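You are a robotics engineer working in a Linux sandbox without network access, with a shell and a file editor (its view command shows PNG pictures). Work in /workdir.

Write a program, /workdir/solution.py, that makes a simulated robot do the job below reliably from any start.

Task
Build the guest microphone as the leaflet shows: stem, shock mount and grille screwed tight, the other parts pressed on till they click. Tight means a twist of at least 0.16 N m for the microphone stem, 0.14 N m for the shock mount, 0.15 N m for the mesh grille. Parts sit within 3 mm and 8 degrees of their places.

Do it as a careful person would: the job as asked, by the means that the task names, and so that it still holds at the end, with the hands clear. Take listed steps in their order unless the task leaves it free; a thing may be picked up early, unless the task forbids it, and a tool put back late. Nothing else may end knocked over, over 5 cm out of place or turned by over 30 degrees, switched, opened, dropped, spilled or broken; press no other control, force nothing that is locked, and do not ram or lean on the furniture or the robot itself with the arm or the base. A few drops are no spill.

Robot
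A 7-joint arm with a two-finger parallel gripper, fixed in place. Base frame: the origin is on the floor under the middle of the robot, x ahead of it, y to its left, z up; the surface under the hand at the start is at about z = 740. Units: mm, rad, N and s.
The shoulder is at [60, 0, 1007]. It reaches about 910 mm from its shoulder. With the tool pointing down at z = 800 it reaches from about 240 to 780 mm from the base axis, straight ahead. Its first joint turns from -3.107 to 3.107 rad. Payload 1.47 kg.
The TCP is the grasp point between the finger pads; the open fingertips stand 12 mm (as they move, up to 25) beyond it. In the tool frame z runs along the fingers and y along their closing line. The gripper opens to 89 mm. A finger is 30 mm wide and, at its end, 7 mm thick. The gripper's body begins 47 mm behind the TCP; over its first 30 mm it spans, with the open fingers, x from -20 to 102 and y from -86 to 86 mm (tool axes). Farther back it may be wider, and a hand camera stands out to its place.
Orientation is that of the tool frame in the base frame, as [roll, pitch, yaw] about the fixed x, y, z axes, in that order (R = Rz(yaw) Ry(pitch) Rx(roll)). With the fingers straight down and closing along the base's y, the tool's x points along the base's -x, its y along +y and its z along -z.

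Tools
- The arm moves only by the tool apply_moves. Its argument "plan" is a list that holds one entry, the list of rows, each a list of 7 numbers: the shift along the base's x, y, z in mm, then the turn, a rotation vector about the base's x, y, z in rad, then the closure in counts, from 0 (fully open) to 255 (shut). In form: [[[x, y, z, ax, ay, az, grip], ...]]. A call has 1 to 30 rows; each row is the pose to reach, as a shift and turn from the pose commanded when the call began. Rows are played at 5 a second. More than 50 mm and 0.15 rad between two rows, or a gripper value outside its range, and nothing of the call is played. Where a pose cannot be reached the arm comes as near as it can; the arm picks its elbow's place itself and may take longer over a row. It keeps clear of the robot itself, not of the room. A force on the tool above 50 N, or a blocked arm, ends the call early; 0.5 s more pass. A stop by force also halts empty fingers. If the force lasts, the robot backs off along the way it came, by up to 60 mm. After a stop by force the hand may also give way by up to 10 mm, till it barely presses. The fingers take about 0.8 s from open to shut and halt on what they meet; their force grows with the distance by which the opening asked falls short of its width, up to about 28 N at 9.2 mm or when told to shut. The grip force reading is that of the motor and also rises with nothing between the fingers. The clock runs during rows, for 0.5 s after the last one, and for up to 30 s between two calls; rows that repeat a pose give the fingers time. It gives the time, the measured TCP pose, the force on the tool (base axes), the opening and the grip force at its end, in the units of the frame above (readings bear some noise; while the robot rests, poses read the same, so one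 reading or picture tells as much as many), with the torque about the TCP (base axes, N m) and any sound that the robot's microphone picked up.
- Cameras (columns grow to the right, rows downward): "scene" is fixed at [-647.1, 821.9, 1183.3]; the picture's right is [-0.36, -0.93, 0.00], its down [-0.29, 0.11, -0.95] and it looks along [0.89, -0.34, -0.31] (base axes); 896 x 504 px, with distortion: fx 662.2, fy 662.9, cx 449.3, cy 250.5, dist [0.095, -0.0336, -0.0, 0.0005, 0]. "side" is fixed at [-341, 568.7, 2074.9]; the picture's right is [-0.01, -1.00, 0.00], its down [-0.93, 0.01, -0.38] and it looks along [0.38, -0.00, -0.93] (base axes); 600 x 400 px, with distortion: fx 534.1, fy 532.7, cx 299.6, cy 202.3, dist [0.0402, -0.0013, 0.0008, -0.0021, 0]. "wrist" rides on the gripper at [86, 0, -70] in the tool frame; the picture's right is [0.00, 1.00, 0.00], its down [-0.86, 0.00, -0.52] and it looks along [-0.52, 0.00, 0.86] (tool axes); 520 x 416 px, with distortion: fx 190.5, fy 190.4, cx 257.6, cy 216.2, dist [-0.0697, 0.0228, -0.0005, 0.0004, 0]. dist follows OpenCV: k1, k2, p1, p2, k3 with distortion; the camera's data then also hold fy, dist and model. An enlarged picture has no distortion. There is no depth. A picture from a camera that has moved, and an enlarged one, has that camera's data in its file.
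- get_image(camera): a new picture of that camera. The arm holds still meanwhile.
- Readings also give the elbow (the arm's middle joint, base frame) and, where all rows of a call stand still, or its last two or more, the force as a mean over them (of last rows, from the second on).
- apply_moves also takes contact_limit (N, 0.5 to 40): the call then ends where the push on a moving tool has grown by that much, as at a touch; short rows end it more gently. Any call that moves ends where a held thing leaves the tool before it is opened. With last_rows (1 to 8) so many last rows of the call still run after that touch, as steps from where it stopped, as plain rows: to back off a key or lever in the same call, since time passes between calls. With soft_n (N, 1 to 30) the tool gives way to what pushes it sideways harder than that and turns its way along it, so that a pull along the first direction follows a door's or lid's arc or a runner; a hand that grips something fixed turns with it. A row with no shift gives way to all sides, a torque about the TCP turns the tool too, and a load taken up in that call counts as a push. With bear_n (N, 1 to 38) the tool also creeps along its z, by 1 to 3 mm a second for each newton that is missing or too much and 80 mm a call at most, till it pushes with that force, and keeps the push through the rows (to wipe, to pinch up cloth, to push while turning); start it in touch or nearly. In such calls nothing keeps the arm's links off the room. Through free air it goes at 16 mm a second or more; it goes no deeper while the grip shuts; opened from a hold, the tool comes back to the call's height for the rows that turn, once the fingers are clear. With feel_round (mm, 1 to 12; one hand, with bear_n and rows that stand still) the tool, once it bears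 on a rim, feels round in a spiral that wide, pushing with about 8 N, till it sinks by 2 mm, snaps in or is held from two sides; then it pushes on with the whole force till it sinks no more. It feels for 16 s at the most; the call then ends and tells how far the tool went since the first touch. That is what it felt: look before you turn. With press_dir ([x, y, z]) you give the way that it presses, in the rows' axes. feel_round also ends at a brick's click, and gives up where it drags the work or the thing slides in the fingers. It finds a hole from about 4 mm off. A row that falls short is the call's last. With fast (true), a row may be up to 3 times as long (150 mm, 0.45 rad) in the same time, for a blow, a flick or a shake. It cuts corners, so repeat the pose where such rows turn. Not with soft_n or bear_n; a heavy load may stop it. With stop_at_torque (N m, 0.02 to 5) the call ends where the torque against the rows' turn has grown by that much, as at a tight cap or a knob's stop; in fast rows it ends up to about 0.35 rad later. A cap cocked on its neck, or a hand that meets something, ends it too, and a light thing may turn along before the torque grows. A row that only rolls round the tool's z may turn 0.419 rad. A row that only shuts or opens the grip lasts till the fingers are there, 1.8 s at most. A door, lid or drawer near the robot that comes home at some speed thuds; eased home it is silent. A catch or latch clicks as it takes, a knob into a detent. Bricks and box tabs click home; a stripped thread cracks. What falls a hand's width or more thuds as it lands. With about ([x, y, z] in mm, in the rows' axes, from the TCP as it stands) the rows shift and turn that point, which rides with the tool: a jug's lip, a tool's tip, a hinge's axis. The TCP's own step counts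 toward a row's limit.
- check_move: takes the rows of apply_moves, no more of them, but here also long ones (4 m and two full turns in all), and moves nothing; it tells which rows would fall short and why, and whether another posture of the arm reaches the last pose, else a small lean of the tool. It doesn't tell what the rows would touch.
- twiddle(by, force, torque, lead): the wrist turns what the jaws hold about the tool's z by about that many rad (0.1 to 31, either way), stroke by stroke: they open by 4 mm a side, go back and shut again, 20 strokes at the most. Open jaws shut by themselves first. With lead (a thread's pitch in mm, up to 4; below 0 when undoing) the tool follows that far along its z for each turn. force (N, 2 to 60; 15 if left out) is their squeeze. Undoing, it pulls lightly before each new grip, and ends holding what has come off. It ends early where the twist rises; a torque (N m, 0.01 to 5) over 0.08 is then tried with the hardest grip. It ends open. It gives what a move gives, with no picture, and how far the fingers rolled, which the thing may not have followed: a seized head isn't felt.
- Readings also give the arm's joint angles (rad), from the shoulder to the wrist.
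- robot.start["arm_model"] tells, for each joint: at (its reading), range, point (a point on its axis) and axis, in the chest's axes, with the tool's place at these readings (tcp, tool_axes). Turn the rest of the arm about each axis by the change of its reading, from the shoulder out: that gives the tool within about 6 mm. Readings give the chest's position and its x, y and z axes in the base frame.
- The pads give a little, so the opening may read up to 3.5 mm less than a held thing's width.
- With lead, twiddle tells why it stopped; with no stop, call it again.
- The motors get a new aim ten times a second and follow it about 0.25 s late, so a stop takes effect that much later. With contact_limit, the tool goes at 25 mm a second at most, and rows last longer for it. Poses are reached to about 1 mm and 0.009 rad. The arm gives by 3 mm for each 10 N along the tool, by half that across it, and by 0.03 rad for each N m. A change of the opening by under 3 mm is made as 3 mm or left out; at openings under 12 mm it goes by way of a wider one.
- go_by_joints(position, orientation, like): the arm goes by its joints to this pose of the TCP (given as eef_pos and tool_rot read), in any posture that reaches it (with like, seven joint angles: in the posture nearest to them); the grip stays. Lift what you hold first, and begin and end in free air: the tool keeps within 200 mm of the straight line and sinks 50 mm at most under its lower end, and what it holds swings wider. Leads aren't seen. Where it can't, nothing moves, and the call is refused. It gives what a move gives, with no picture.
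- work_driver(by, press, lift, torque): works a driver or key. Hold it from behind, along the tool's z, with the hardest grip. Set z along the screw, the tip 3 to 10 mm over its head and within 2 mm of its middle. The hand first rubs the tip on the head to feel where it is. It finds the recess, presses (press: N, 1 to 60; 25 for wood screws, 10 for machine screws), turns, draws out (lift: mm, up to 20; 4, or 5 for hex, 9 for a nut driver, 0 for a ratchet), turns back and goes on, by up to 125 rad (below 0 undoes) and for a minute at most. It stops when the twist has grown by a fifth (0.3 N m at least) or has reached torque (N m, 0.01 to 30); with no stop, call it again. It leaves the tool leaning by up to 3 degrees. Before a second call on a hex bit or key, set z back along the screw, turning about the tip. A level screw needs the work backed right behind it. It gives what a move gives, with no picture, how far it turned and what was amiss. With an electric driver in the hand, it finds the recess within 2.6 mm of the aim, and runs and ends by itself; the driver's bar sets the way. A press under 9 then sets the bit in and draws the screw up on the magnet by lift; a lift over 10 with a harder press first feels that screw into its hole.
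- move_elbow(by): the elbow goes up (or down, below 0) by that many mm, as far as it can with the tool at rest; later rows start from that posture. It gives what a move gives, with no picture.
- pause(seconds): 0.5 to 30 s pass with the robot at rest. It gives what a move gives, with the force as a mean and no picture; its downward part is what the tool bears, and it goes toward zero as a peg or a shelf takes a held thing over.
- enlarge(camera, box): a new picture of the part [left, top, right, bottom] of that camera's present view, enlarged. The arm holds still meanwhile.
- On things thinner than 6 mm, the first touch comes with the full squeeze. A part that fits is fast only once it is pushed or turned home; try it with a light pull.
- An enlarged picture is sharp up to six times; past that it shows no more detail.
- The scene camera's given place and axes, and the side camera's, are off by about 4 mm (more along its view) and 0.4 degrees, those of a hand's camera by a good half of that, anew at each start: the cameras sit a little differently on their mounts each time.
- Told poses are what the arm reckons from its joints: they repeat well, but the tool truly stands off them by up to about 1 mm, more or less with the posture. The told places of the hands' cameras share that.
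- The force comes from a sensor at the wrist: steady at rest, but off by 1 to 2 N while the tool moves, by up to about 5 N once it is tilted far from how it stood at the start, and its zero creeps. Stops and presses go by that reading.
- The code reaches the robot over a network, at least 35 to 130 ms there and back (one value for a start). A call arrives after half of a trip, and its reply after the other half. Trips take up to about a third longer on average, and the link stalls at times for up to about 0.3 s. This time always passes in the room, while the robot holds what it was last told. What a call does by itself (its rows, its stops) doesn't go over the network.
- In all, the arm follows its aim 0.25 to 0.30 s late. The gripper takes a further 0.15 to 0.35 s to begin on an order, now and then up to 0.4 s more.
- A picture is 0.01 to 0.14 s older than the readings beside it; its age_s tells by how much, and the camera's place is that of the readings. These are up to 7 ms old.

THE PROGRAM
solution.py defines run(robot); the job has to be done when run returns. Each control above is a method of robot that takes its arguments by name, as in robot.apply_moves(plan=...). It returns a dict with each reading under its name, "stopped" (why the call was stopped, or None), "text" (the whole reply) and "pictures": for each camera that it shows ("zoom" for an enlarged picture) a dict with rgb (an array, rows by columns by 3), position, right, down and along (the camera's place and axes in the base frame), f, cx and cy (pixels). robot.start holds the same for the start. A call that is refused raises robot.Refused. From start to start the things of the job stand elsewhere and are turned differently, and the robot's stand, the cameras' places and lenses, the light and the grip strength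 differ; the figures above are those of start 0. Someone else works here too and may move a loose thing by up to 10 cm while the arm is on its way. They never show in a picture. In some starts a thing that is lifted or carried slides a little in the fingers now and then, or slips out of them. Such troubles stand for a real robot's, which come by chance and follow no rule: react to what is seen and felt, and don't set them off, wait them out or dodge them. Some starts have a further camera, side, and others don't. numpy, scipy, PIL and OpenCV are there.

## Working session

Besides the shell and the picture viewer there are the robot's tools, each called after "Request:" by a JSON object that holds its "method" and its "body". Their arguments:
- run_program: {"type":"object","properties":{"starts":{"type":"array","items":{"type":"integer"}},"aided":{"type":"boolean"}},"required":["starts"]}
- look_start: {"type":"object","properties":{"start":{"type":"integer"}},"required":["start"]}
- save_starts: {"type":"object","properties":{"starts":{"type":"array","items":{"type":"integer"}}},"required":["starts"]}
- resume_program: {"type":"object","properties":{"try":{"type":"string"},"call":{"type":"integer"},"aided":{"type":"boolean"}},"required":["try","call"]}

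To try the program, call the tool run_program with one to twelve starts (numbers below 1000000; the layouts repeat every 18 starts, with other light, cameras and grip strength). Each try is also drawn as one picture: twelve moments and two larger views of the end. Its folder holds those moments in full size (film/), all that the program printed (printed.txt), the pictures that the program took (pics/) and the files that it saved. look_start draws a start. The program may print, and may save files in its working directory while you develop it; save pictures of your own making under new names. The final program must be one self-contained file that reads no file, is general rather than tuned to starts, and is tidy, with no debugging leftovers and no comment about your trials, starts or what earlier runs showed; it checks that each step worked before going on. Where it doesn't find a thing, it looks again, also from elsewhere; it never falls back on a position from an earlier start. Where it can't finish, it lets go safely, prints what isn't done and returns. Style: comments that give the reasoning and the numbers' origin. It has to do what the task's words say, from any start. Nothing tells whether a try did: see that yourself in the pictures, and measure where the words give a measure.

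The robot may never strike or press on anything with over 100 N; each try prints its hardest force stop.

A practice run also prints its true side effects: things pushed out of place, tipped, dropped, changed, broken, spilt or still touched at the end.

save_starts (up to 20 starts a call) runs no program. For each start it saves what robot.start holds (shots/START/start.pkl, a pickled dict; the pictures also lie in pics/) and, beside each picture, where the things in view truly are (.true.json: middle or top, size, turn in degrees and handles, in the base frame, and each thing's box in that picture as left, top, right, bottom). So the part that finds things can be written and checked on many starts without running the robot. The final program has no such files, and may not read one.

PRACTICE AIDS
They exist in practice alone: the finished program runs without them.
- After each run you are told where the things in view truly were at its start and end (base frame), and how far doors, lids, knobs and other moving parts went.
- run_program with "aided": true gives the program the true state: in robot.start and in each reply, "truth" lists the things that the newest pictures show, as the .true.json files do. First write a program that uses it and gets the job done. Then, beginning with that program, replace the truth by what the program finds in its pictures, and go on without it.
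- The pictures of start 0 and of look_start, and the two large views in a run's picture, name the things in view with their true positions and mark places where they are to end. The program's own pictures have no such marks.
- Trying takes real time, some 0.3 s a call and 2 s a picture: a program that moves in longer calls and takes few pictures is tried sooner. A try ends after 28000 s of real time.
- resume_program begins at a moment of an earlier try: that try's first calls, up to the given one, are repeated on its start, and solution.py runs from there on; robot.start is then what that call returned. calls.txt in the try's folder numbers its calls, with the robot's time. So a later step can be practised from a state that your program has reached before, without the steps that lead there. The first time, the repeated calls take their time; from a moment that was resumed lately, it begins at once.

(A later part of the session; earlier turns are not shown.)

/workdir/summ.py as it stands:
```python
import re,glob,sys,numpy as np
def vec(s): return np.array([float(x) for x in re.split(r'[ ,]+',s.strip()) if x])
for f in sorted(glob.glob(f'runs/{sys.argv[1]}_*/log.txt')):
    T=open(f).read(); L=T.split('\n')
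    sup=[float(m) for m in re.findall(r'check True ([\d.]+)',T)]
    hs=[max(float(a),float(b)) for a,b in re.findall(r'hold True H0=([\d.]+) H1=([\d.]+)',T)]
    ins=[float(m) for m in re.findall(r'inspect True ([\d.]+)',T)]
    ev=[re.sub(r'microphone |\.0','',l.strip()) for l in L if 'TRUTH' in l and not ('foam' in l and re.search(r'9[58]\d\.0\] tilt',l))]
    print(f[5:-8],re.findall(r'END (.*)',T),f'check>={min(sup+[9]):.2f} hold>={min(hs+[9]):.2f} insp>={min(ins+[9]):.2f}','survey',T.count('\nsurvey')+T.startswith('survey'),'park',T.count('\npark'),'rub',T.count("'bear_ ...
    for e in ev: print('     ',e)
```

```bash
cd /workdir && cat src/c_arm.py
```

```text
# ----------------------------------------------------------------------------------------------
# The arm
# ----------------------------------------------------------------------------------------------

FULL_OPENING = 89.0
FINGER_HALF_WIDTH = 15.0
HAND_DOWN = turned(EY, np.pi)  # fingers down; the camera is on the -x side and looks along +x
SAFE_Z = 1040.0  # TCP height at which the fingertips pass 10 mm or more over the leaflet


def tip_reach(opening):
    """How far the fingertips stand beyond the TCP: 12 mm open, 25 shut, on 55 mm links."""
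    return np.sqrt(55.0 ** 2 - (opening / 2 - 9.0) ** 2) - 30.0


def box_points(x, y, z, spacing):
    """Points on the faces of a box with the given ranges."""
    axes = [np.linspace(a, b, int(np.ceil(abs(b - a) / spacing)) + 1) for a, b in (x, y, z)]
    points = grid(*axes)
    return points[np.any((points == points.min(0)) | (points == points.max(0)), axis=1)]


def gripper_pieces(opening):
    """The gripper's outside in the tool frame, from the data sheet and from pictures of it."""
    tip, pad = tip_reach(opening), opening / 2
    width = (-FINGER_HALF_WIDTH, FINGER_HALF_WIDTH)
    finger = np.concatenate([box_points(width, (pad, pad + 7), (tip - 16, tip), 8),
                             grid([-5, 5], [pad + 14], [tip - 20, tip - 9]),  # a rib on its back
                             box_points(width, (pad, pad + 14), (tip - 60, tip - 28), 16)])
    knuckle = box_points((-12, 12), (pad + 14, 57 + opening / 3), (-90, tip - 60), 24)
    palm = box_points((-25, 25), (-52, 52), (-75, -47), 26)
    return [finger, finger * [1, -1, 1], knuckle, knuckle * [1, -1, 1], palm]


def hand_points(opening):
    return np.concatenate([
        *gripper_pieces(opening),
        box_points((-38, 38), (-52, 52), (-150, -95), 28),  # housing
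        box_points((-58, -38), (-16, 16), (-119, -80), 20),  # the box on its back
        box_points((-38, 38), (-58, 58), (-200, -170), 39),  # flange and its plug
        box_points((72, 104), (-17, 17), (-102, -60), 17),  # camera
        box_points((50, 80), (-15, 15), (-135, -115), 30),  # its bracket
    ])


LINK_RADII = np.array([55.0] * 7 + [60, 55, 48])
# A mast stands on the robot at about (-105, 170). The upper arm meets it with the first joint at
# 1.85, and turns of the hand can add 0.3 to what is planned.
MAST_SIDE = 1.55


class Kinematics:
    """The arm's joints, for many poses at once, with the elbow upright (third joint at zero)."""

    def __init__(self, start):
        model = start["arm_model"]
        chest = pose(start["chest position"])
        chest[:3, :3] = np.transpose(start["chest axes"])
        tool = pose(model["tcp"])
        tool[:3, :3] = np.transpose(model["tool_axes"])
        self.tool = chest @ tool
        self.readings = np.array(model["at"])
        self.points = carry(chest, np.array(model["point"]))
        self.axes = unit(np.array(model["axis"]) @ chest[:3, :3].T)
        # Plans stay off the stops, the stretched elbow and the straight wrist (sixth joint at
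        # zero), where the wrist would flip.
        self.low, self.high = (np.array(model["range"]) + [0.08, -0.08]).T
        self.low[3], self.low[5] = 0.45, 0.25

    def forward(self, joints):
        """Tool poses, and a point and the direction of each joint's axis."""
        frame = np.tile(np.eye(4), (len(joints), 1, 1))
        points, axes = [], []
        for point, axis, change in zip(self.points, self.axes, (joints - self.readings).T):
            points.append(carry(frame, point[None])[:, 0])
            axes.append(frame[:, :3, :3] @ axis)
            frame = frame @ pose(point) @ turned(axis, change) @ pose(-point)
        return frame @ self.tool, np.stack(points, axis=1), np.stack(axes, axis=1)

    def follow(self, tools, seed):
        """Joint angles near the seed for each tool pose (damped least squares), and which fit."""
        joints = np.array(np.broadcast_to(seed, (len(tools), 7)))
        joints[:, 0] += joints[:, 2]
        joints[:, 2] = 0
        scale = np.array([1 / 300] * 3 + [1] * 3)  # 300 mm weigh as much as a radian
        active = np.arange(len(tools))
        for _ in range(40):
            reached, points, axes = self.forward(joints[active])
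            error = step_between(reached, tools[active]) * scale
            far = length(error) > 5e-4
            if not far.any():
                return joints, np.ones(len(tools), bool)
            levers = np.cross(axes, place_of(reached)[:, None] - points)
            jacobian = (np.concatenate([levers, axes], axis=2) * scale)[far]
            jacobian[:, 2] = 0
            normal = jacobian @ np.swapaxes(jacobian, 1, 2) + 1e-3 * np.eye(7)
            change = np.linalg.solve(normal, jacobian @ error[far, :, None])[..., 0]
            active = active[far]
            joints[active] += change / np.maximum(1, np.abs(change).max(1, keepdims=True) / 0.4)
        return joints, ~np.isin(np.arange(len(tools)), active)

    def solve(self, tools):
        """Joint angles for each tool pose, and which of them are usable."""
        away = place_of(tools) - 250 * axis_of(tools) - self.points[0]  # shoulder to wrist
        seed = np.tile([0.0, 0.3, 0.0, 1.7, 0.0, 1.2, 0.0], (len(tools), 1))
        seed[:, 0] = np.arctan2(away[:, 1], away[:, 0])
        seed[:, 6] = wrapped(seed[:, 0] - heading_of(tools))
        joints, fits = self.follow(tools, seed)
        joints[:, [0, 4, 6]] = wrapped(joints[:, [0, 4, 6]])
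        return joints, fits & np.all((joints > self.low) & (joints < self.high), axis=1)

    def link_centres(self, joints):
        """Centres of balls that hold the forearm, the elbow and the wrist."""
        tools, points, axes = self.forward(joints)
        forearm = [points[:, 5] - axes[:, 4] * back for back in range(0, 350, 57)]
        return np.stack(forearm + [points[:, 3], points[:, 6],
                                   place_of(tools) - 240 * axis_of(tools)], axis=1)


class Arm:
    """Moves the hand through what is known of the room, and keeps the last readings."""

    def __init__(self, robot, room):
        self.robot, self.room = robot, room
        self.kinematics = Kinematics(robot.start)
        self.asked_opening = FULL_OPENING
        self.held = None  # the part in the fingers
        self.hold = None  # its pose in the tool frame
        self.held_width = 0.0  # of what they were shut on
        self.clicked = False  # since this was last cleared
        self.read(robot.start)

    def read(self, reply):
        self.reply = reply
        turn = Rotation.from_euler("xyz", reply["tool_rot"]).as_rotvec()
        self.tool = pose(reply["eef_pos"], turn)
        self.joints = np.array(reply["joint angles"])
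        self.opening = reply["gripper_width"]
        heard = str(reply.get("heard"))  # a push fit snaps going in, and pops coming out
        self.clicked = (self.clicked or "snap" in heard or "click" in heard) and "pop" not in heard
        if self.held:
            self.held.pose = self.tool @ self.hold

    def take_hold(self, part, hold):
        self.held, self.hold = part, hold
        part.pose = self.tool @ hold

    def play(self, steps, **options):
        """Runs rows (shift and turn from here) and tells whether a stop ended them."""
        closure = np.clip(255 * (1 - self.asked_opening / FULL_OPENING), 0, 255)
        rows = [[*map(float, step), float(closure)] for step in steps]
        try:
            self.read(self.robot.apply_moves(plan=[rows], **options))
        except self.robot.Refused as refusal:
            raise Setback(f"a move was refused ({refusal})") from refusal
        stop = self.reply["stopped"] or ""
        if self.held and self.opening < self.held_width / 2:
            self.held = None
            raise Slipped("it slipped out of the fingers")
        if self.held and "left the tool" in stop:
            raise Slipped("the pads no longer feel it")
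        if "robot's body" in stop:
            raise Cramped("the arm came too near the robot's body")
        if "passed its limit" in stop or "blocked" in stop:
            raise Setback("the hand met something")
        return bool(stop)

    def set_opening(self, opening):
        self.asked_opening = min(opening, FULL_OPENING)
        self.play(np.zeros((1, 6)))

    def release(self, gap):
        """Opens the fingers by a gap on each side of what is in them, which may spring back."""
        width = max(self.held_width, self.opening)
        self.held, self.held_width = None, 0.0
        self.set_opening(width + 2 * gap)

    def bear(self, force, rows, **options):
        """Presses down with a force for so many rows."""
        self.play(np.zeros((rows, 6)), bear_n=force, press_dir=[0, 0, -1], **options)

    def relax(self, force):
        """Takes off such a push. The arm's aim then lies about 0.75 mm a newton deeper than the
        hand; a stop by force on the way up brings the two together again."""
        self.play(np.outer(np.linspace(0.075, 0.75, 10) * force, [0, 0, 1, 0, 0, 0]),
                  contact_limit=force / 2)

    def right_elbow(self, slack):
        """The elbow drifts aside as the hand turns. Past the slack (mm), it is put upright."""
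        joints, _ = self.kinematics.follow(self.tool[None], self.joints)
        if length(self.kinematics.forward(joints)[1][0, 3] - self.reply["elbow"]) > slack:
            with suppress(self.robot.Refused):
                self.read(self.robot.move_elbow(by=80))

    def glide(self, *legs):
        """Runs along chains of close poses, easing off at the end of each chain."""
        path, stalls = np.concatenate([self._eased(leg) for leg in legs]), 0
        while len(path):
            if stalls or len(path) > 8:
                self.right_elbow(15 if self.joints[0] > MAST_SIDE - 0.2 else 45)
            steps = step_between(self.tool, path[:30 if not stalls else 2])
            # Rotation vectors jump at half a turn, so a call ends short of that.
            count = int(np.argmax(np.append(length(steps[:, 3:]) > 2.4, True)))
            try:
                self.play(steps[:count])
            except Cramped:  # go on from there in short calls, with the elbow raised between them
                stalls += 1
                if stalls > 2:
                    raise
                left = step_between(self.tool, path[:count])
                path = path[np.argmin(length(left[:, :3]) + 300 * length(left[:, 3:])):]
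                continue
            if length(place_of(self.tool) - place_of(path[count - 1])) > 12:
                raise Setback("the arm fell short of its aim")
            path = path[count:]

    @staticmethod
    def _eased(leg):
        steps = step_between(leg[:-1], leg[1:])
        # A row may go 50 mm and 0.15 rad; the rest is room for the arm's lag.
        cost = np.maximum(length(steps[:, :3]) / 45, length(steps[:, 3:]) / 0.115) + 1e-9
        along = np.append(0, np.cumsum(cost))
        paces = np.array([0.5] + [1.0] * max(0, int(np.ceil(along[-1] - 1.3))) + [0.6, 0.2])
        marks = np.interp(np.cumsum(paces) / paces.sum() * along[-1], along, np.arange(len(leg)))
        index = np.minimum(marks.astype(int), len(steps) - 1)
        return stepped(leg[index], steps[index] * (marks - index)[:, None])

    def slide(self, target):
        """A straight move."""
        self.glide(np.stack([self.tool, target]))

    def feel(self, target, pace=20.0, force=3.5):
        """A straight move, by pace mm a row, that ends at a touch; tells whether it did.

        The force reads up to 2 N off on the move, so a lighter touch could not be trusted.
        """
        step = step_between(self.tool, target)
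        count = int(np.clip(np.ceil(max(length(step[:3]) / pace, length(step[3:]) / 0.1)), 1, 30))
        return self.play(np.outer(np.arange(1, count + 1) / count, step), contact_limit=force)

    def moving_points(self):
        points = hand_points(self.opening)
        if self.held:
            shape = self.held.shape
            points = np.r_[points, carry(self.hold, np.r_[shape.extremes, shape.spots[:100]])]
        return points

    def gaps(self, tools, joints, points, ignore=()):
        """For each pose: the gaps between things and the arm, which carries these points in its
        tool frame, and the arm's least height over the table."""
        room, ignore = self.room, (*ignore, self.held)
        links, hand = self.kinematics.link_centres(joints), carry(tools, points)
        column = length(hand[..., :2] - self.kinematics.points[0, :2]) - 75  # the arm's own foot
        gaps = np.c_[room.distance(links, ignore, horizon=90) - LINK_RADII,
                     np.minimum(room.distance(hand, ignore), column)]
        return gaps, np.minimum((room.height(links) - LINK_RADII).min(1), room.height(hand).min(1))

    def ranked(self, paths, points, margin, ignore=(), merits=0.0):
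        """Of short paths (a stack of stacks of poses), those that the arm can follow with a
        margin to all things. First come those with most air round them and least travel."""
        keep = np.flatnonzero(self.room.height(carry(paths, points)).min(axis=(1, 2)) > 1.5)
        if len(keep):
            joints, usable = self.kinematics.solve(paths[keep].reshape(-1, 4, 4))
            usable = usable.reshape(len(keep), -1).all(1)
            keep, joints = keep[usable], joints.reshape(len(keep), -1, 7)[usable]
        if not len(keep):
            return paths[keep]
        tools = paths[keep].reshape(-1, 4, 4)
        gaps, heights = self.gaps(tools, joints.reshape(-1, 7), points, ignore)
        gaps, heights = gaps.reshape(len(keep), -1), heights.reshape(len(keep), -1)
        free = (gaps.min(1) > margin) & (heights.min(1) > 1.5)
        cost = (np.sqrt(((30 - gaps).clip(0) ** 2).sum(1)) / 10
                + 2 * length(joints[:, 0] - self.joints)
                + 10 * (np.abs(joints[..., 6]).max(1) - 2.4).clip(0)  # the last joint near its stop
                + 60 * (joints[..., 0].max(1) - MAST_SIDE).clip(0)
                - np.broadcast_to(merits, len(paths))[keep])
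        return paths[keep[free][np.argsort(cost[free])]]

    def climb(self, tool, joints, points, inward):
        """The way up from a pose, perhaps sloping towards the robot, as far as it is in reach
        and has 12 mm of air (or, less a little, as much as at its foot). Gives poses and joints."""
        slope = UP + inward * unit((self.kinematics.points[0] - place_of(tool)) * (1, 1, 0))
        tools = shifted(tool, np.outer(np.arange(0, 460, 10), slope))
        joints, fits = self.kinematics.follow(tools, joints)
        gaps = self.gaps(tools, joints, points)[0].min(1)
        good = fits & (joints[:, 3] > 0.4) & (gaps >= min(12, gaps[0] - 2))
        count = 1 + np.argmin(np.append(good[1:], False))
        return tools[:count], joints[:count]

    def route(self, target):
        """Legs of the lowest free way to a pose: up, across by the joints, down. Or None."""
        kinematics, points = self.kinematics, self.moving_points()
        ends = (self.tool, self.joints), (target, kinematics.solve(target[None])[0][0])
        lowest = min(self.tool[2, 3], target[2, 3])
        for slopes in product((0, 0.7), repeat=2):
            climbs = [self.climb(*end, points, slope) for end, slope in zip(ends, slopes)]
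            for level in lowest + np.arange(0, 400, 30):
                (up, first), (down, last) = (
                    (tools[:count], joints[count - 1]) for tools, joints in climbs
                    for count in [max(1, np.sum(tools[:, 2, 3] < level + 5))])
                middle = np.linspace(first, last, int(np.abs(last - first).max() / 0.03) + 2)
                across = kinematics.forward(middle)[0]
                # Across, the hand keeps 18 mm of air (less only near an end that has less), and
                # stays over the height of loose parts, since one may have been moved unseen.
                gaps, heights = self.gaps(across, middle, points)
                gaps, way = gaps.min(1), np.abs(middle - first).max(1)
                needed = np.minimum(gaps[0] - 1 + 25 * way, gaps[-1] - 1 + 25 * (way[-1] - way))
                if np.all(gaps >= np.clip(needed, 3, 18)) and heights.min() > 64:
                    across[0], across[-1] = up[-1], down[-1]
                    return [leg for leg in (up, across, down[::-1]) if len(leg) > 1]
        return None

    def allows(self, poses):
        """Asks the robot whether it can follow these poses without meeting itself."""
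        rows, turn = [], np.zeros(3)
        for step in step_between(self.tool, poses):  # past half a turn, keep the way round
            ways = step[3:] + np.outer((0, -2 * np.pi), unit(step[3:]))
            turn = ways[np.argmin(length(ways - turn))]
            rows.append([*map(float, step[:3]), *map(float, turn), 0.0])
        try:
            return "fall short" not in self.robot.check_move(plan=[rows])["text"]
        except self.robot.Refused:
            return False

    def go_to_first(self, paths):
        """Goes to the start of the first of these paths to which there is a way; gives that path,
        or None."""
        for path in paths[:8]:
            legs = self.route(path[0])
            if legs:
                way = np.concatenate(legs)
                if self.allows(np.r_[way[np.linspace(0, len(way) - 1, 16).astype(int)], path]):
                    self.glide(*legs)
                    return path
        return None
```

```bash
cd /workdir && cat src/f_job.py
```

```text
# ----------------------------------------------------------------------------------------------
# The job
# ----------------------------------------------------------------------------------------------

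STANDOFF = 70.0  # the hand stops this far back from a grip, to look once more
HOVER = 45.0  # from this far over its entry, a held part does not hide what it goes on
ROLL_LIMIT = 2.7  # strokes stay 0.35 rad short of the last joint's stops
TURNS = 3  # of each thread
# Angles between the fingers and a part's axis, the handiest first. Over 0 the camera is towards
# the part's top; at 65 a lying part is taken with little lean, and stood up with the hand clear.
SLANTS = np.radians([0, -10, -20, -30, 15, 30, 40, 65, 78, 90, -90, 102, -102, 115, 140, 155])


def holds_of(part):
    """Poses that the part may have in the tool frame, each with the width between the pads."""
    for width, waist, spins, reaches in part.grips:
        for slant, reach, higher, spin in product(SLANTS, reaches, (0, 4), spins):
            hold = (pose(UP * (tip_reach(width) - reach)) @ turned(EY, np.pi - slant)
                    @ pose(-UP * (waist + higher)) @ turned(UP, np.pi * spin))
            if part.shape.distance(hold, hand_points(width + 3), 5).min() > 0.5:
                yield hold, width


def alike(part, frame):
    """The poses in which the part looks as it does in this one."""
    if not part.round:
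        return frame[None]
    level = np.cross(UP, axis_of(frame)) @ frame[:3, :3]  # as y lies in a grip from above
    return frame @ turned(UP, np.arctan2(level[1], level[0]) + full_circle(32))


def backed(tools, distances):
    """Each tool pose, drawn back along its fingers by each of the distances."""
    return tools[:, None] @ pose(-np.outer(distances, UP))


def raised(tools, heights):
    return shifted(tools[:, None], np.outer(heights, UP))


def open_hand(width, gap):
    """The hand opened round a width, as far forward as its tips come when they shut on it."""
    opening = width + 2 * gap
    return hand_points(opening) + UP * max(0, tip_reach(width) - tip_reach(opening))


class Builder:
    def __init__(self, robot):
        self.room = Room()
        self.arm = Arm(robot, self.room)
        self.eyes = Eyes(robot, self.arm, self.room)
        self.tries = 0  # to put the part on with the present grip
        self.uses = Counter()  # of each hold, on the present part

    # Planning

    def grip_paths(self, part, hold, width, gap):
        """Ways down to the part for this hold, each ending with the lift."""
        tools = alike(part, part.pose) @ inv(hold)
        paths = np.concatenate([backed(tools, (STANDOFF, 40, 15, 0)), raised(tools, [STANDOFF])], 1)
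        lean = np.pi - tilt_of(tools)
        return self.arm.ranked(paths[lean < 0.9], open_hand(width, gap), gap - 2,
                               merits=-20 * lean[lean < 0.9])

    def seat_paths(self, part, hold, width, spare=2.0):
        """Ways down to the part's place for this hold, each ending with the retreat. Before the
        grip they are planned with room to spare, since the true hold will differ a little."""
        tools = alike(part, self.room.home(part)) @ pose(UP * (part.rest - spare)) @ inv(hold)
        # The way begins 12 mm aside, lest the rings of what is built be taken for the part's own.
        paths = np.concatenate([raised(tools @ pose(EY * 12), [part.entry - part.rest + HOVER]),
                                raised(tools, (20, 0)), backed(tools, (30, STANDOFF))], 1)
        return self.arm.ranked(paths, open_hand(width, 5), 1.0 + spare, ignore=[part])

    def parking_paths(self, part, hold, width):
        """Ways to set the part down on free board: upright if the hold allows that, else lying
        with its top away from the robot, which is how it is best taken up again."""
        room = self.room

        def paths_to(poses, merits):
            tools = poses.reshape(-1, 4, 4) @ inv(hold)
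            paths = np.concatenate([raised(tools, (STANDOFF, 30, 0)), backed(tools, [STANDOFF])], 1)
            return self.arm.ranked(paths, open_hand(width, 5), 6, ignore=[part], merits=merits)

        def paths_to_spots(turns):
            poses = room.settled(part.shape, outward[:, None] @ stances(part.shape, turns))
            return paths_to(poses, np.repeat(merits[best], poses.shape[1]))

        spots = carry(room.board.pose, grid(np.arange(-240, 241, 40), np.arange(-80, 81, 40), [25]))
        air = room.distance(spots, ignore=[part], horizon=80)
        reach = length(spots[:, :2] - self.arm.kinematics.points[0, :2])
        merits = air.clip(0, 80) / 2 - np.abs(reach - 480) / 10
        best = [index for index in np.argsort(-merits) if air[index] > part.shape.radius + 8][:12]
        outward = pose(spots[best], np.outer(np.arctan2(spots[best, 1], spots[best, 0]), UP))
        if part.round:
            upright = paths_to_spots(turned(UP, full_circle(16)))
        else:  # the pop screen stands only in its holder
            upright = paths_to(room.holder.pose, 0)
        lying = turned(UP, np.linspace(-1.5, 1.5, 7)) @ turned(EY, np.pi / 2)
        return upright if len(upright) else paths_to_spots(lying[:, None] @ turned(UP, [0, np.pi]))

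    def approach(self, part):
        """Opens the hand and brings it before the part, with the handiest hold that can put the
        part on, or else with one that can set it down better. A hold that has twice come to
        nothing is passed over. Gives the grip's pose, the hold and its width."""
        arm = self.arm
        holds = [(hold, width) for hold, width in holds_of(part) if self.uses[hold.tobytes()] < 2]
        # The fingers keep 8 mm from its sides, or as little as 3 where its neighbours crowd it.
        aims = [*product([self.seat_paths], (8, 4.5)), *product([self.parking_paths], (8, 4.5, 3))]
        for (onward, gap), (hold, width) in product(aims, holds):
            paths = self.grip_paths(part, hold, width, gap)
            if len(paths) and len(onward(part, hold, width)):
                arm.set_opening(width + 2 * gap)
                path = arm.go_to_first(paths)
                if path is not None:
                    return path[3], hold, width
        raise Setback("the hand can't get at it")

    # Taking and leaving

    def pick(self, part):
        arm, eyes = self.arm, self.eyes
        grip, hold, width = self.approach(part)
        part.pose = grip @ hold
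        if not eyes.check(part, eyes.look_at(part), (0.7, 0.7, 0.2, 0.005, 0.005, 0.01)):
            raise Setback("it is no longer where it was")
        grip = part.pose @ inv(hold)
        arm.slide(grip @ pose(-UP * (STANDOFF - 10)))
        arm.feel(grip @ pose(-UP * 6))
        if length(place_of(arm.tool) - place_of(grip)) > 9:
            eyes.in_doubt = True
            raise Setback("the fingers touched something on the way down")
        arm.feel(grip, pace=2.5)
        arm.held_width = width
        arm.set_opening(part.squeeze)
        if not (part.squeeze or width) - 5 < arm.opening < width + 2.5:  # pads give by 3.5 mm
            raise Setback(f"the fingers closed to {arm.opening:.0f} mm instead of on it")
        # The pads have centred it, but along them it is where it was seen.
        off = step_between(hold, inv(arm.tool) @ part.pose) * (1, 0, 1, 0, 1, 0)
        arm.take_hold(part, stepped(hold, off))
        arm.clicked, self.tries = False, 0
        self.uses[hold.tobytes()] += 1
        if not self.lift():
            raise Setback("it did not come up with the fingers")

    def lift(self):
        """Raises the held part by 40 mm, pulling only lightly; tells whether it came. From its
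        place, where it may sit askew, it comes off along its axis."""
        arm, start, part = self.arm, self.arm.tool, self.arm.held
        way = axis_of(part.pose) if self.room.near_home(part) and tilt_of(part.pose) < 0.6 else UP
        if (arm.feel(shifted(start, way * 6), pace=1.5, force=6)
                or arm.feel(shifted(start, way * 40), force=8)):
            return False
        # The opening tells whether a hard part is still there, but not whether the foam is.
        return not part.squeeze or self.eyes.check_hold([self.eyes.look_at(part)])

    def let_go(self):
        """Opens the fingers by 5 mm a side and draws them back along their length."""
        self.arm.release(5)
        self.arm.slide(self.arm.tool @ pose(-UP * STANDOFF))

    def park(self, part):
        """Sets the held part down on the board."""
        arm = self.arm
        path = arm.go_to_first(self.parking_paths(part, arm.hold, arm.held_width))
        if path is None:
            raise Setback("there is no room to set it down")
        place = path[2] @ arm.hold
        self.eyes.check_hold([self.eyes.look_at(part)])
        tool = place @ inv(arm.hold)
        arm.slide(shifted(tool, UP * (STANDOFF - 10)))
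        if not arm.feel(shifted(tool, UP * 8)):
            arm.feel(shifted(tool, -UP * 6), pace=1.5)
        if not part.round and tilt_of(place) < 0.5 and self.above(tool) > part.entry / 2:
            self.hop(part, tool)  # it has missed the holder's slot
        self.let_go()

    # Putting a part on

    def sight_seat(self, part, whole_foot):
        """Measures, in the same pictures, the held part and what it is to go on. Gives the tool's
        pose in which the part is home."""
        room, eyes = self.room, self.eyes
        ends = np.stack([place_of(room.home(part)) + UP * part.entry, place_of(part.pose)])
        close = eyes.zoom(ends.mean(0), length(ends[1] - ends[0]) / 3 + 32)
        if not eyes.check_hold([close, eyes.look_at(part)]):
            raise Setback("it does not sit in the fingers as it was taken")
        if whole_foot:
            if not eyes.check(room.foot, eyes.look_at(room.foot), 2 * LEVEL_SPREAD, if_hidden=True):
                eyes.in_doubt = True
                raise Setback("the foot is no longer where it was")
            room.place_foot(room.foot.pose)
        # The nearest edges tell best where the mouth is: from the bottom up, shift the foot to
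        # agree with each thing on it.
        for below in map(copy, [room.foot, *(room.built if part.round else [])][-3:]):
            before = place_of(below.pose)
            eyes.check(below, close, (2, 2, 0, 0, 0, 0))
            room.place_foot(shifted(room.foot.pose, place_of(below.pose) - before))
        homes = alike(part, room.home(part))
        home = homes[np.argmin(length(step_between(part.pose, homes)[:, 3:]))]
        return home @ inv(self.arm.hold)

    def above(self, tool):
        """How far the hand is over this pose."""
        return self.arm.tool[2, 3] - tool[2, 3]

    def insert(self, part):
        """Lowers the held part onto its stud or into its socket, as far as it goes by itself."""
        arm = self.arm
        self.tries += 1
        path = arm.go_to_first(self.seat_paths(part, arm.hold, arm.held_width, 0))
        if path is None:
            raise Setback("there is no way to its place")
        for height, whole_foot in ((12, True), (3, False)):
            tool = self.sight_seat(part, whole_foot)
            change = step_between(path[2], tool)
            if length(change[:2]) > 15 or length(change[3:]) > 0.2:  # more than the plan allows for
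                raise Setback("it has shifted in the fingers")
            if arm.feel(shifted(tool, UP * (part.entry + height)), force=6):
                raise Setback("it touched something on the way down")
        arm.slide(shifted(tool, UP * (part.entry + 3)))  # once more, to take up the arm's play
        if part.squeeze:
            # Squeezed, the foam binds on the grille's dome; let go, it slides down by itself.
            with suppress(Slipped):
                arm.feel(shifted(tool, UP * (part.entry - 14)), pace=1.0, force=2.5)
            self.let_go()
            part.pose = shifted(self.room.home(part), UP * part.rest)
        elif not (self.lower(part, tool) or (self.rub if part.round else self.hop)(part, tool)):
            raise Setback("it did not go on")

    def lower(self, part, tool):
        """Lowers the part towards the tool's pose till it touches; tells whether it went in."""
        if not self.arm.feel(shifted(tool, -UP * 4), pace=1.5):
            self.eyes.in_doubt = True
            raise Setback("it met nothing where its place was")
        return self.above(tool) < part.rest + 2.5  # rims lie 4.5 mm or more over the rest

    def rub(self, part, tool):
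        """Searches on from a rim; tells whether the part went in. Mostly it hangs on the mouth's
        chamfer, where a yielding push is enough and a spiral would only drag the foot about."""
        arm, rim = self.arm, self.above(tool)
        for force, manner in ((4, {"soft_n": 1}), (8, {"feel_round": 4})):
            arm.bear(force, 7, **manner)
            height = self.above(tool)
            arm.relax(force)
            if height < part.rest + (4.5 if rim - height > 2.5 else 2.5):
                arm.feel(shifted(arm.tool, UP * (height - self.above(tool))), pace=1.5)
                return True
        return False

    def hop(self, part, tool):
        """Rubbing would swing the pop screen in the fingers, so it hops from spot to spot of a
        spiral. They lie 1 mm apart, for a slot with 0.5 mm to spare on each side."""
        rim = self.above(tool)
        for count in range(1, 16):
            aim = shifted(tool, turned(UP, 2.4 * count)[:3, 0] * 0.55 * np.sqrt(count))
            self.arm.slide(shifted(aim, UP * (rim + 2)))
            if self.lower(part, aim) or rim - self.above(tool) > part.entry / 2:
                return True
        return False

    def is_on(self, part):
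        """Whether the part is on its place, fast or not. Its height is seen to about 3 mm. The
        foam may hang askew on the grille; a touch from above then lets it drop."""
        off = place_of(part.pose) - place_of(self.room.home(part))
        aside, highest, tilt = (6, part.entry, 0.3) if part.squeeze else (4, part.rest + 3.5, 0.14)
        return length(off[:2]) < aside and -5 < off[2] < highest and tilt_of(part.pose) < tilt

    def confirm(self, part):
        seen = self.eyes.check(part, self.eyes.look_at(part), (0.7, 0.7, 1.5, 0.01, 0.01, 0.01))
        if not (seen and self.is_on(part)):
            self.eyes.in_doubt |= not part.squeeze  # the work on it may have shifted the foot
            raise Setback("it is not to be seen on its place")

    def come_over(self, part, opening, tips):
        """Brings the fingers over a part that is on its place, along its axis, and checks that it
        is there. Gives the tool's pose with the fingertips at a height over its underside."""
        arm = self.arm
        place = place_of(part.pose) + UP * (tips + tip_reach(opening))
        tools = pose(place, np.outer(full_circle(16), UP)) @ HAND_DOWN
        arm.set_opening(opening)
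        path = arm.go_to_first(
            arm.ranked(raised(tools, (STANDOFF, 30, 0)), hand_points(opening), 2, ignore=[part]))
        if path is None:
            raise Setback("the hand can't get over it")
        before = place_of(part.pose)
        self.confirm(part)
        return shifted(path[-1], (place_of(part.pose) - before) * (1, 1, 0))

    # Making it fast

    def free_roll(self, part, width):
        """The widest range of the last joint through which the hand can roll where it is."""
        arm = self.arm
        angles = np.linspace(-ROLL_LIMIT, ROLL_LIMIT, 37)
        tools = arm.tool @ turned(UP, angles - arm.joints[6])
        joints = np.tile(arm.joints, (len(angles), 1))
        free = arm.gaps(tools, joints, hand_points(width + 10), [part])[0].min(1) > 2
        here = np.argmin(np.abs(angles - arm.joints[6]))
        run = angles[free & (np.cumsum(~free) == np.cumsum(~free)[here])]
        if len(run) < 6:
            raise Setback("there is no room to turn it")
        return run[0], run[-1]

    def roll(self, angle, pace, lead=0.0, **options):
        """Rolls the hand clockwise, following a thread down; tells whether a stop ended that."""
        count = int(np.ceil(abs(angle) / pace))
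        angles = np.arange(1, count + 1) / count * angle
        return self.arm.play(np.outer(angles, [0, 0, -lead / (2 * np.pi), 0, 0, -1]), **options)

    def screw(self, part):
        """Turns the part home, stroke by stroke, and on till the twist is well over the mark."""
        arm, width, tips = self.arm, part.grips[0].width, part.grips[0].waist - 12
        if arm.held and tilt_of(arm.hold) > np.pi - 0.1:
            arm.held = None
        else:
            if arm.held:
                self.let_go()
            if arm.feel(self.come_over(part, width + 12, tips + 1)):
                raise Setback("the fingers touched something on the way down")
        first, last = self.free_roll(part, width)
        axis, arm.held_width = place_of(arm.tool) * (1, 1, 0), width
        turned_by, creep, twists = 0.0, 0, [0.0]
        while turned_by < 2 * np.pi * (TURNS + 2):
            arm.set_opening(width + 10)
            while arm.joints[6] > first + 0.15:
                self.roll(max(first - arm.joints[6], -2.9), 0.4)
            left = max(0, TURNS - turned_by / (2 * np.pi)) * part.lead
            height = self.room.home(part)[2, 3] + left + tips + tip_reach(width)
            arm.slide(pose(axis + UP * height, UP * (heading_of(arm.tool) + np.pi)) @ HAND_DOWN)
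            unloaded = arm.reply["moment"][2]
            arm.set_opening(0)
            if abs(arm.opening - width) > 4:
                raise Setback("it is not between the fingers")
            while arm.joints[6] < last - 0.1:
                start, heading = arm.joints[6], heading_of(arm.tool)
                if creep:  # the twist rises over a third of a radian, up to a hard stop
                    self.roll(0.035, 1, part.lead)
                    creep -= 1
                elif self.roll(min(last - start, 2.9), 0.4 if turned_by < 13 else 0.1, part.lead,
                               stop_at_torque=0.08):
                    creep = 8
                turned_by += wrapped(heading - heading_of(arm.tool))
                twists.append(arm.reply["moment"][2] - unloaded)
                if twists[-1] > 0.07:
                    creep = 4
                # Readings scatter by about 0.02 N m, hence two of them and a third to spare.
                if min(twists[-2:]) > 1.35 * part.twist or twists[-1] > 2.5 * part.twist:
                    self.let_go()
                    return
        raise Setback("it turns without getting tight")

    def bear_down(self, travel):
        """Presses ever harder, up to the most that a push fit needs, till the part clicks or the
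        hand has sunk by the travel."""
        arm, top = self.arm, self.arm.tool[2, 3]
        for force in (6, 11, 16, 21, 26, 31):
            arm.bear(force, 7, soft_n=1)
            if arm.clicked or top - arm.tool[2, 3] > travel:
                break
        arm.relax(force)

    def press(self, part):
        """Presses the part home: in the grip or, if it slides in that, with the fingertips."""
        arm = self.arm
        if arm.held:
            arm.held = None
            self.bear_down(part.rest + 1)
            self.let_go()
        if not arm.clicked:
            tool = self.come_over(part, part.pin, part.crown)
            depth = part.pose[2, 3] - self.room.home(part)[2, 3]
            if not arm.feel(shifted(tool, UP * 6)):
                arm.feel(shifted(tool, -UP * (depth + 5)), pace=1.5)
            self.bear_down(depth + 8)
            arm.slide(shifted(arm.tool, UP * STANDOFF))
        if not arm.clicked:
            raise Setback("it did not click")

    # The whole

    def advance(self, part):
        """Takes the part as far as it can be taken in one go; tells whether it is home."""
        arm = self.arm
        if self.eyes.in_doubt:
            self.eyes.survey()
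        if not arm.held:
            self.eyes.locate(part)
            if not self.is_on(part):
                self.pick(part)
        if arm.held:
            if self.tries >= 2 or not len(self.seat_paths(part, arm.hold, arm.held_width, 0)):
                self.park(part)
                return False
            self.insert(part)
        if part.twist:
            self.screw(part)
        else:
            self.press(part)
        part.pose = self.room.home(part)
        self.confirm(part)
        return True

    def back_off(self):
        """Gets clear after a setback: with the part, unless that is gone or caught."""
        arm = self.arm
        with suppress(Setback):
            if arm.held and self.lift():
                return
            arm.release(6)
            arm.feel(arm.tool @ pose(-UP * 45), force=10)

    def retire(self):
        """Sets down what is still held, and takes the hand clear."""
        for _ in range(3):
            with suppress(Setback):
                if self.arm.held:
                    self.park(self.arm.held)
                self.arm.feel(shifted(self.arm.tool, UP * 40), force=10)
                return

    def install(self, part):
        self.arm.clicked = False
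        self.uses.clear()
        for attempt in range(12):
            self.eyes.in_doubt |= attempt % 4 == 3 and not self.arm.held
            try:
                if self.advance(part):
                    self.room.built.append(part)
                    self.room.place_foot(self.room.foot.pose)
                    return
            except Setback as setback:
                print(f"{part.name}: {setback}")
                self.back_off()
        raise Setback(f"the {part.name} could not be put on")


def run(robot):
    builder = Builder(robot)
    try:
        for part in builder.room.parts:
            builder.install(part)
    except Setback as setback:
        print(f"Stopped: {setback}.")
    builder.retire()
    missing = [part.name for part in builder.room.parts if part not in builder.room.built]
    print(f"Not done: {', '.join(missing)}." if missing else "The microphone is built.")
```

Request:
{"method": "run_program", "body": {"starts": [146,147,148,149,150,151,152], "aided": true}}

```text
start 146: the program ran to its end; ended at 874 s after 513 calls; force stops 0; side effects: none; picture: runs/069_start146/film.png
truly, at the start (base frame, mm): microphone stem middle [90.0, 581.0, 759.0], turned -156.0 degrees; shock mount middle [138.0, 675.0, 768.0], turned -45.0 degrees; microphone body middle [166.0, 445.0, 767.0], turned 3.0 degrees; microphone capsule middle [281.0, 634.0, 757.0], turned 155.0 degrees; mesh grille middle [473.0, 350.0, 763.0], turned 81.0 degrees; foam cover middle [310.0, 257.0, 775.0], turned -60.0 degrees; pop screen middle [74.0, 739.0, 857.0], turned -45.0 degrees
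truly, at the end (base frame, mm): microphone stem middle [257.0, 542.0, 799.0], turned -11.0 degrees; shock mount middle [257.0, 542.0, 846.0], turned -64.0 degrees; microphone body middle [257.0, 542.0, 890.0], turned -65.0 degrees; microphone capsule middle [257.0, 542.0, 940.0], turned 165.0 degrees; mesh grille middle [257.0, 542.0, 945.0], turned 131.0 degrees; foam cover middle [257.0, 542.0, 954.0], turned -50.0 degrees; pop screen middle [205.0, 597.0, 876.0], turned -46.0 degrees; microphone foot middle [238.0, 562.0, 763.0], turned -47.0 degrees; green work board middle [209.0, 534.0, 751.0], turned -45.0 degrees; guest microphone leaflet middle [458.0, 763.0, 873.0], turned -38.0 degrees
microphone stem: it did not go on
shock mount: it is no longer where it was
microphone body: it slipped out of the fingers
The microphone is built.

start 147: the program ran to its end; ended at 700 s after 440 calls; force stops 0; side effects: none; picture: runs/069_start147/film.png
truly, at the start (base frame, mm): microphone stem middle [396.0, 270.0, 759.0], turned 80.0 degrees; shock mount middle [576.0, 239.0, 762.0], turned 143.0 degrees; microphone body middle [305.0, -65.0, 767.0], turned 132.0 degrees; microphone capsule middle [406.0, 21.0, 757.0], turned -45.0 degrees; mesh grille middle [539.0, -133.0, 769.0], turned -156.0 degrees; foam cover middle [374.0, -149.0, 775.0], turned 165.0 degrees; pop screen middle [475.0, 370.0, 857.0], turned -90.0 degrees
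truly, at the end (base frame, mm): microphone stem middle [461.0, 100.0, 799.0], turned -61.0 degrees; shock mount middle [461.0, 100.0, 846.0], turned 131.0 degrees; microphone body middle [461.0, 100.0, 890.0], turned -126.0 degrees; microphone capsule middle [461.0, 100.0, 940.0], turned -31.0 degrees; mesh grille middle [461.0, 100.0, 945.0], turned -109.0 degrees; foam cover middle [461.0, 100.0, 954.0], turned -161.0 degrees; pop screen middle [464.0, 176.0, 876.0], turned -93.0 degrees; microphone foot middle [462.0, 128.0, 763.0], turned -93.0 degrees; green work board middle [425.0, 130.0, 751.0], turned -90.0 degrees; guest microphone leaflet middle [748.0, 149.0, 873.0], turned -85.0 degrees
microphone stem: it slipped out of the fingers
The microphone is built.

start 148: the program ran to its end; ended at 798 s after 472 calls; force stops 0; side effects: none; picture: runs/069_start148/film.png
truly, at the start (base frame, mm): microphone stem middle [394.0, 494.0, 759.0], turned 27.0 degrees; shock mount middle [320.0, 505.0, 768.0], turned -105.0 degrees; microphone body middle [526.0, 117.0, 767.0], turned 13.0 degrees; microphone capsule middle [564.0, 336.0, 754.0], turned 123.0 degrees; mesh grille middle [331.0, 70.0, 769.0], turned 84.0 degrees; foam cover middle [291.0, -9.0, 773.0], turned -53.0 degrees; pop screen middle [475.0, 520.0, 857.0], turned -90.0 degrees; microphone foot middle [465.0, 280.0, 763.0], turned -90.0 degrees; green work board middle [425.0, 280.0, 751.0], turned -90.0 degrees; guest microphone leaflet middle [760.0, 305.0, 873.0], turned -77.0 degrees
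truly, at the end (base frame, mm): microphone stem middle [465.0, 252.0, 799.0], turned 107.0 degrees; shock mount middle [465.0, 252.0, 846.0], turned -132.0 degrees; microphone body middle [465.0, 252.0, 890.0], turned 110.0 degrees; microphone capsule middle [465.0, 252.0, 940.0], turned 119.0 degrees; mesh grille middle [465.0, 252.0, 945.0], turned 116.0 degrees; foam cover middle [465.0, 252.0, 954.0], turned 5.0 degrees; pop screen middle [466.0, 328.0, 876.0], turned -90.0 degrees; microphone foot middle [466.0, 280.0, 763.0], turned -91.0 degrees; green work board middle [425.0, 280.0, 751.0], turned -90.0 degrees; guest microphone leaflet middle [760.0, 305.0, 873.0], turned -77.0 degrees
shock mount: it slipped out of the fingers
The microphone is built.

start 149: the program ran to its end; ended at 696 s after 452 calls; force stops 0; side effects: none; picture: runs/069_start149/film.png
truly, at the start (base frame, mm): microphone stem middle [186.0, 542.0, 759.0], turned 117.0 degrees; shock mount middle [262.0, 687.0, 762.0], turned -179.0 degrees; microphone body middle [414.0, 340.0, 767.0], turned 112.0 degrees; microphone capsule middle [308.0, 359.0, 757.0], turned 145.0 degrees; mesh grille middle [528.0, 429.0, 763.0], turned -42.0 degrees; foam cover middle [346.0, 192.0, 773.0], turned 68.0 degrees; pop screen middle [145.0, 668.0, 857.0], turned -45.0 degrees; green work board middle [279.0, 463.0, 751.0], turned -45.0 degrees; microphone foot middle [308.0, 491.0, 763.0], turned -45.0 degrees
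truly, at the end (base frame, mm): microphone stem middle [327.0, 469.0, 799.0], turned -159.0 degrees; shock mount middle [327.0, 469.0, 846.0], turned 179.0 degrees; microphone body middle [327.0, 469.0, 890.0], turned -22.0 degrees; microphone capsule middle [327.0, 469.0, 940.0], turned 140.0 degrees; mesh grille middle [327.0, 469.0, 945.0], turned -18.0 degrees; foam cover middle [327.0, 469.0, 954.0], turned 84.0 degrees; pop screen middle [274.0, 524.0, 876.0], turned -45.0 degrees; microphone foot middle [307.0, 489.0, 763.0], turned -46.0 degrees; green work board middle [279.0, 463.0, 751.0], turned -45.0 degrees; guest microphone leaflet middle [507.0, 683.0, 873.0], turned -49.0 degrees
The microphone is built.

start 150: the program ran to its end; ended at 714 s after 428 calls; force stops 0; side effects: none; picture: runs/069_start150/film.png
truly, at the start (base frame, mm): microphone stem middle [29.0, 629.0, 759.0], turned 0.0 degrees; shock mount middle [-70.0, 603.0, 768.0], turned 49.0 degrees; microphone body middle [79.0, 493.0, 767.0], turned 46.0 degrees; microphone capsule middle [173.0, 413.0, 757.0], turned 169.0 degrees; mesh grille middle [432.0, 387.0, 769.0], turned -43.0 degrees; foam cover middle [329.0, 250.0, 775.0], turned 24.0 degrees; pop screen middle [39.0, 704.0, 857.0], turned -45.0 degrees; purple t-shirt middle [654.0, 354.0, 784.0], its own corners (two of the hem, then the upper outer ends) [[582.0, 415.0, 743.0], [674.0, 360.0, 742.0], [506.0, 320.0, 752.0], [647.0, 445.0, 741.0]], the middle of its top edge [709.0, 254.0, 745.0], 12% lying open; microphone foot middle [202.0, 527.0, 763.0], turned -45.0 degrees
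truly, at the end (base frame, mm): microphone stem middle [223.0, 506.0, 799.0], turned -4.0 degrees; shock mount middle [223.0, 506.0, 846.0], turned 15.0 degrees; microphone body middle [223.0, 506.0, 890.0], turned -14.0 degrees; microphone capsule middle [223.0, 506.0, 940.0], turned 156.0 degrees; mesh grille middle [223.0, 506.0, 945.0], turned -7.0 degrees; foam cover middle [223.0, 506.0, 954.0], turned 45.0 degrees; pop screen middle [173.0, 563.0, 876.0], turned -47.0 degrees; microphone foot middle [205.0, 527.0, 763.0], turned -48.0 degrees; green work board middle [173.0, 499.0, 751.0], turned -45.0 degrees; guest microphone leaflet middle [416.0, 730.0, 873.0], turned -55.0 degrees
The microphone is built.

start 151: the program ran to its end; ended at 683 s after 426 calls; force stops 0; side effects: none; picture: runs/069_start151/film.png
truly, at the start (base frame, mm): microphone stem middle [54.0, 640.0, 759.0], turned -18.0 degrees; shock mount middle [138.0, 675.0, 768.0], turned -45.0 degrees; microphone body middle [126.0, 432.0, 767.0], turned -24.0 degrees; microphone capsule middle [322.0, 463.0, 757.0], turned 2.0 degrees; mesh grille middle [446.0, 374.0, 769.0], turned 105.0 degrees; foam cover middle [303.0, 350.0, 775.0], turned -60.0 degrees; pop screen middle [74.0, 739.0, 857.0], turned -45.0 degrees; purple t-shirt middle [689.0, 390.0, 784.0], its own corners (two of the hem, then the upper outer ends) [[617.0, 450.0, 743.0], [709.0, 395.0, 742.0], [541.0, 355.0, 752.0], [682.0, 480.0, 741.0]], the middle of its top edge [744.0, 289.0, 745.0], 12% lying open; microphone foot middle [237.0, 562.0, 763.0], turned -45.0 degrees; green work board middle [209.0, 534.0, 751.0], turned -45.0 degrees
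truly, at the end (base frame, mm): microphone stem middle [256.0, 542.0, 799.0], turned 171.0 degrees; shock mount middle [256.0, 542.0, 846.0], turned -42.0 degrees; microphone body middle [256.0, 542.0, 890.0], turned -67.0 degrees; microphone capsule middle [256.0, 542.0, 940.0], turned 29.0 degrees; mesh grille middle [256.0, 542.0, 945.0], turned 144.0 degrees; foam cover middle [256.0, 542.0, 954.0], turned -65.0 degrees; pop screen middle [203.0, 596.0, 876.0], turned -46.0 degrees; microphone foot middle [236.0, 562.0, 763.0], turned -45.0 degrees; green work board middle [208.0, 534.0, 751.0], turned -45.0 degrees; guest microphone leaflet middle [416.0, 772.0, 873.0], turned -51.0 degrees
The microphone is built.

start 152: the program ran to its end; ended at 799 s after 500 calls; force stops 0; side effects: none; picture: runs/069_start152/film.png
truly, at the start (base frame, mm): microphone stem middle [115.0, 496.0, 759.0], turned -102.0 degrees; shock mount middle [185.0, 664.0, 768.0], turned 77.0 degrees; microphone body middle [231.0, 288.0, 767.0], turned 93.0 degrees; microphone capsule middle [194.0, 329.0, 757.0], turned -86.0 degrees; mesh grille middle [425.0, 409.0, 769.0], turned -110.0 degrees; foam cover middle [334.0, 217.0, 775.0], turned 41.0 degrees; pop screen middle [74.0, 668.0, 857.0], turned -45.0 degrees; microphone foot middle [237.0, 491.0, 763.0], turned -45.0 degrees; green work board middle [209.0, 463.0, 751.0], turned -45.0 degrees
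truly, at the end (base frame, mm): microphone stem middle [256.0, 470.0, 799.0], turned 18.0 degrees; shock mount middle [256.0, 470.0, 846.0], turned 58.0 degrees; microphone body middle [256.0, 470.0, 890.0], turned -55.0 degrees; microphone capsule middle [256.0, 470.0, 940.0], turned -105.0 degrees; mesh grille middle [256.0, 470.0, 945.0], turned -69.0 degrees; foam cover middle [256.0, 470.0, 954.0], turned 63.0 degrees; pop screen middle [203.0, 524.0, 876.0], turned -44.0 degrees; microphone foot middle [237.0, 490.0, 763.0], turned -46.0 degrees; green work board middle [209.0, 463.0, 751.0], turned -45.0 degrees; guest microphone leaflet middle [467.0, 710.0, 873.0], turned -32.0 degrees
foam cover: it is no longer where it was
The microphone is built.
```

```bash
cd /workdir && python summ.py 069 | cut -c1-220 | head -70; cat ev.sh
```

```text
069_start146 ['calls=513 real=912 cpu=128'] check>=0.45 hold>=0.63 insp>=0.84 survey 2 park 0 rub 3 spiral 3 cramped 0 false 10 thud 0 slants ['65', '0', '0', '65', '65', '0', '0', '0', '30']
      TRUTH shock mount [138, 675, 768] -> [95, 647, 768] tilt 1 at #150
      TRUTH shock mount [95, 647, 768] -> [78, 636, 768] tilt 0 at #151
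      TRUTH shock mount [78, 636, 768] -> [67, 628, 768] tilt 0 at #152
069_start147 ['calls=440 real=792 cpu=94'] check>=0.41 hold>=0.51 insp>=0.93 survey 1 park 0 rub 2 spiral 1 cramped 0 false 8 thud 0 slants ['65', '65', '0', '65', '0', '0', '0', '0']
069_start148 ['calls=472 real=826 cpu=97'] check>=0.44 hold>=0.58 insp>=0.93 survey 1 park 1 rub 2 spiral 1 cramped 0 false 8 thud 0 slants ['90', '65', '0', '0', '65', '0', '0', '10', '10']
      TRUTH foam cover [466, 251, 997] -> [466, 250, 976] tilt 6 at #420
069_start149 ['calls=452 real=745 cpu=99'] check>=0.39 hold>=0.52 insp>=0.91 survey 1 park 1 rub 1 spiral 0 cramped 0 false 8 thud 0 slants ['90', '78', '0', '78', '0', '0', '0', '10']
069_start150 ['calls=428 real=786 cpu=91'] check>=0.42 hold>=0.61 insp>=1.02 survey 1 park 0 rub 1 spiral 1 cramped 0 false 8 thud 0 slants ['65', '0', '65', '0', '0', '0', '20']
069_start151 ['calls=426 real=757 cpu=95'] check>=0.37 hold>=0.53 insp>=0.97 survey 1 park 0 rub 0 spiral 0 cramped 0 false 8 thud 0 slants ['78', '0', '65', '0', '0', '0', '30']
069_start152 ['calls=500 real=878 cpu=141'] check>=0.47 hold>=0.60 insp>=0.90 survey 3 park 0 rub 2 spiral 1 cramped 0 false 11 thud 0 slants ['65', '0', '65', '0', '0', '0', '0', '10']
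      TRUTH foam cover [334, 217, 775] -> [353, 263, 775] tilt 0 at #377
      TRUTH foam cover [353, 263, 775] -> [357, 274, 775] tilt 1 at #378
      TRUTH foam cover [357, 274, 775] -> [367, 299, 775] tilt 0 at #379
#!/bin/bash
# ev.sh run before after
grep -n -B${2:-6} -A${3:-2} "SETBACK in \(pick\|insert\|screw\|press\|park\|inspect\|survey\)" /workdir/runs/$1/log.txt | grep -v "SETBACK in advance" | sed -E 's/ q=\[[^]]*\]//; s/ +/ /g; s/; the commanded.*//; s/the force on the tool changed by as much as was asked/TOUCH/; s/\[ /[/g; s/\. / /g; s/-0 /0 /g; s/microphone //g; s/contact_limit/cl/' | cut -c1-${W:-190}
```

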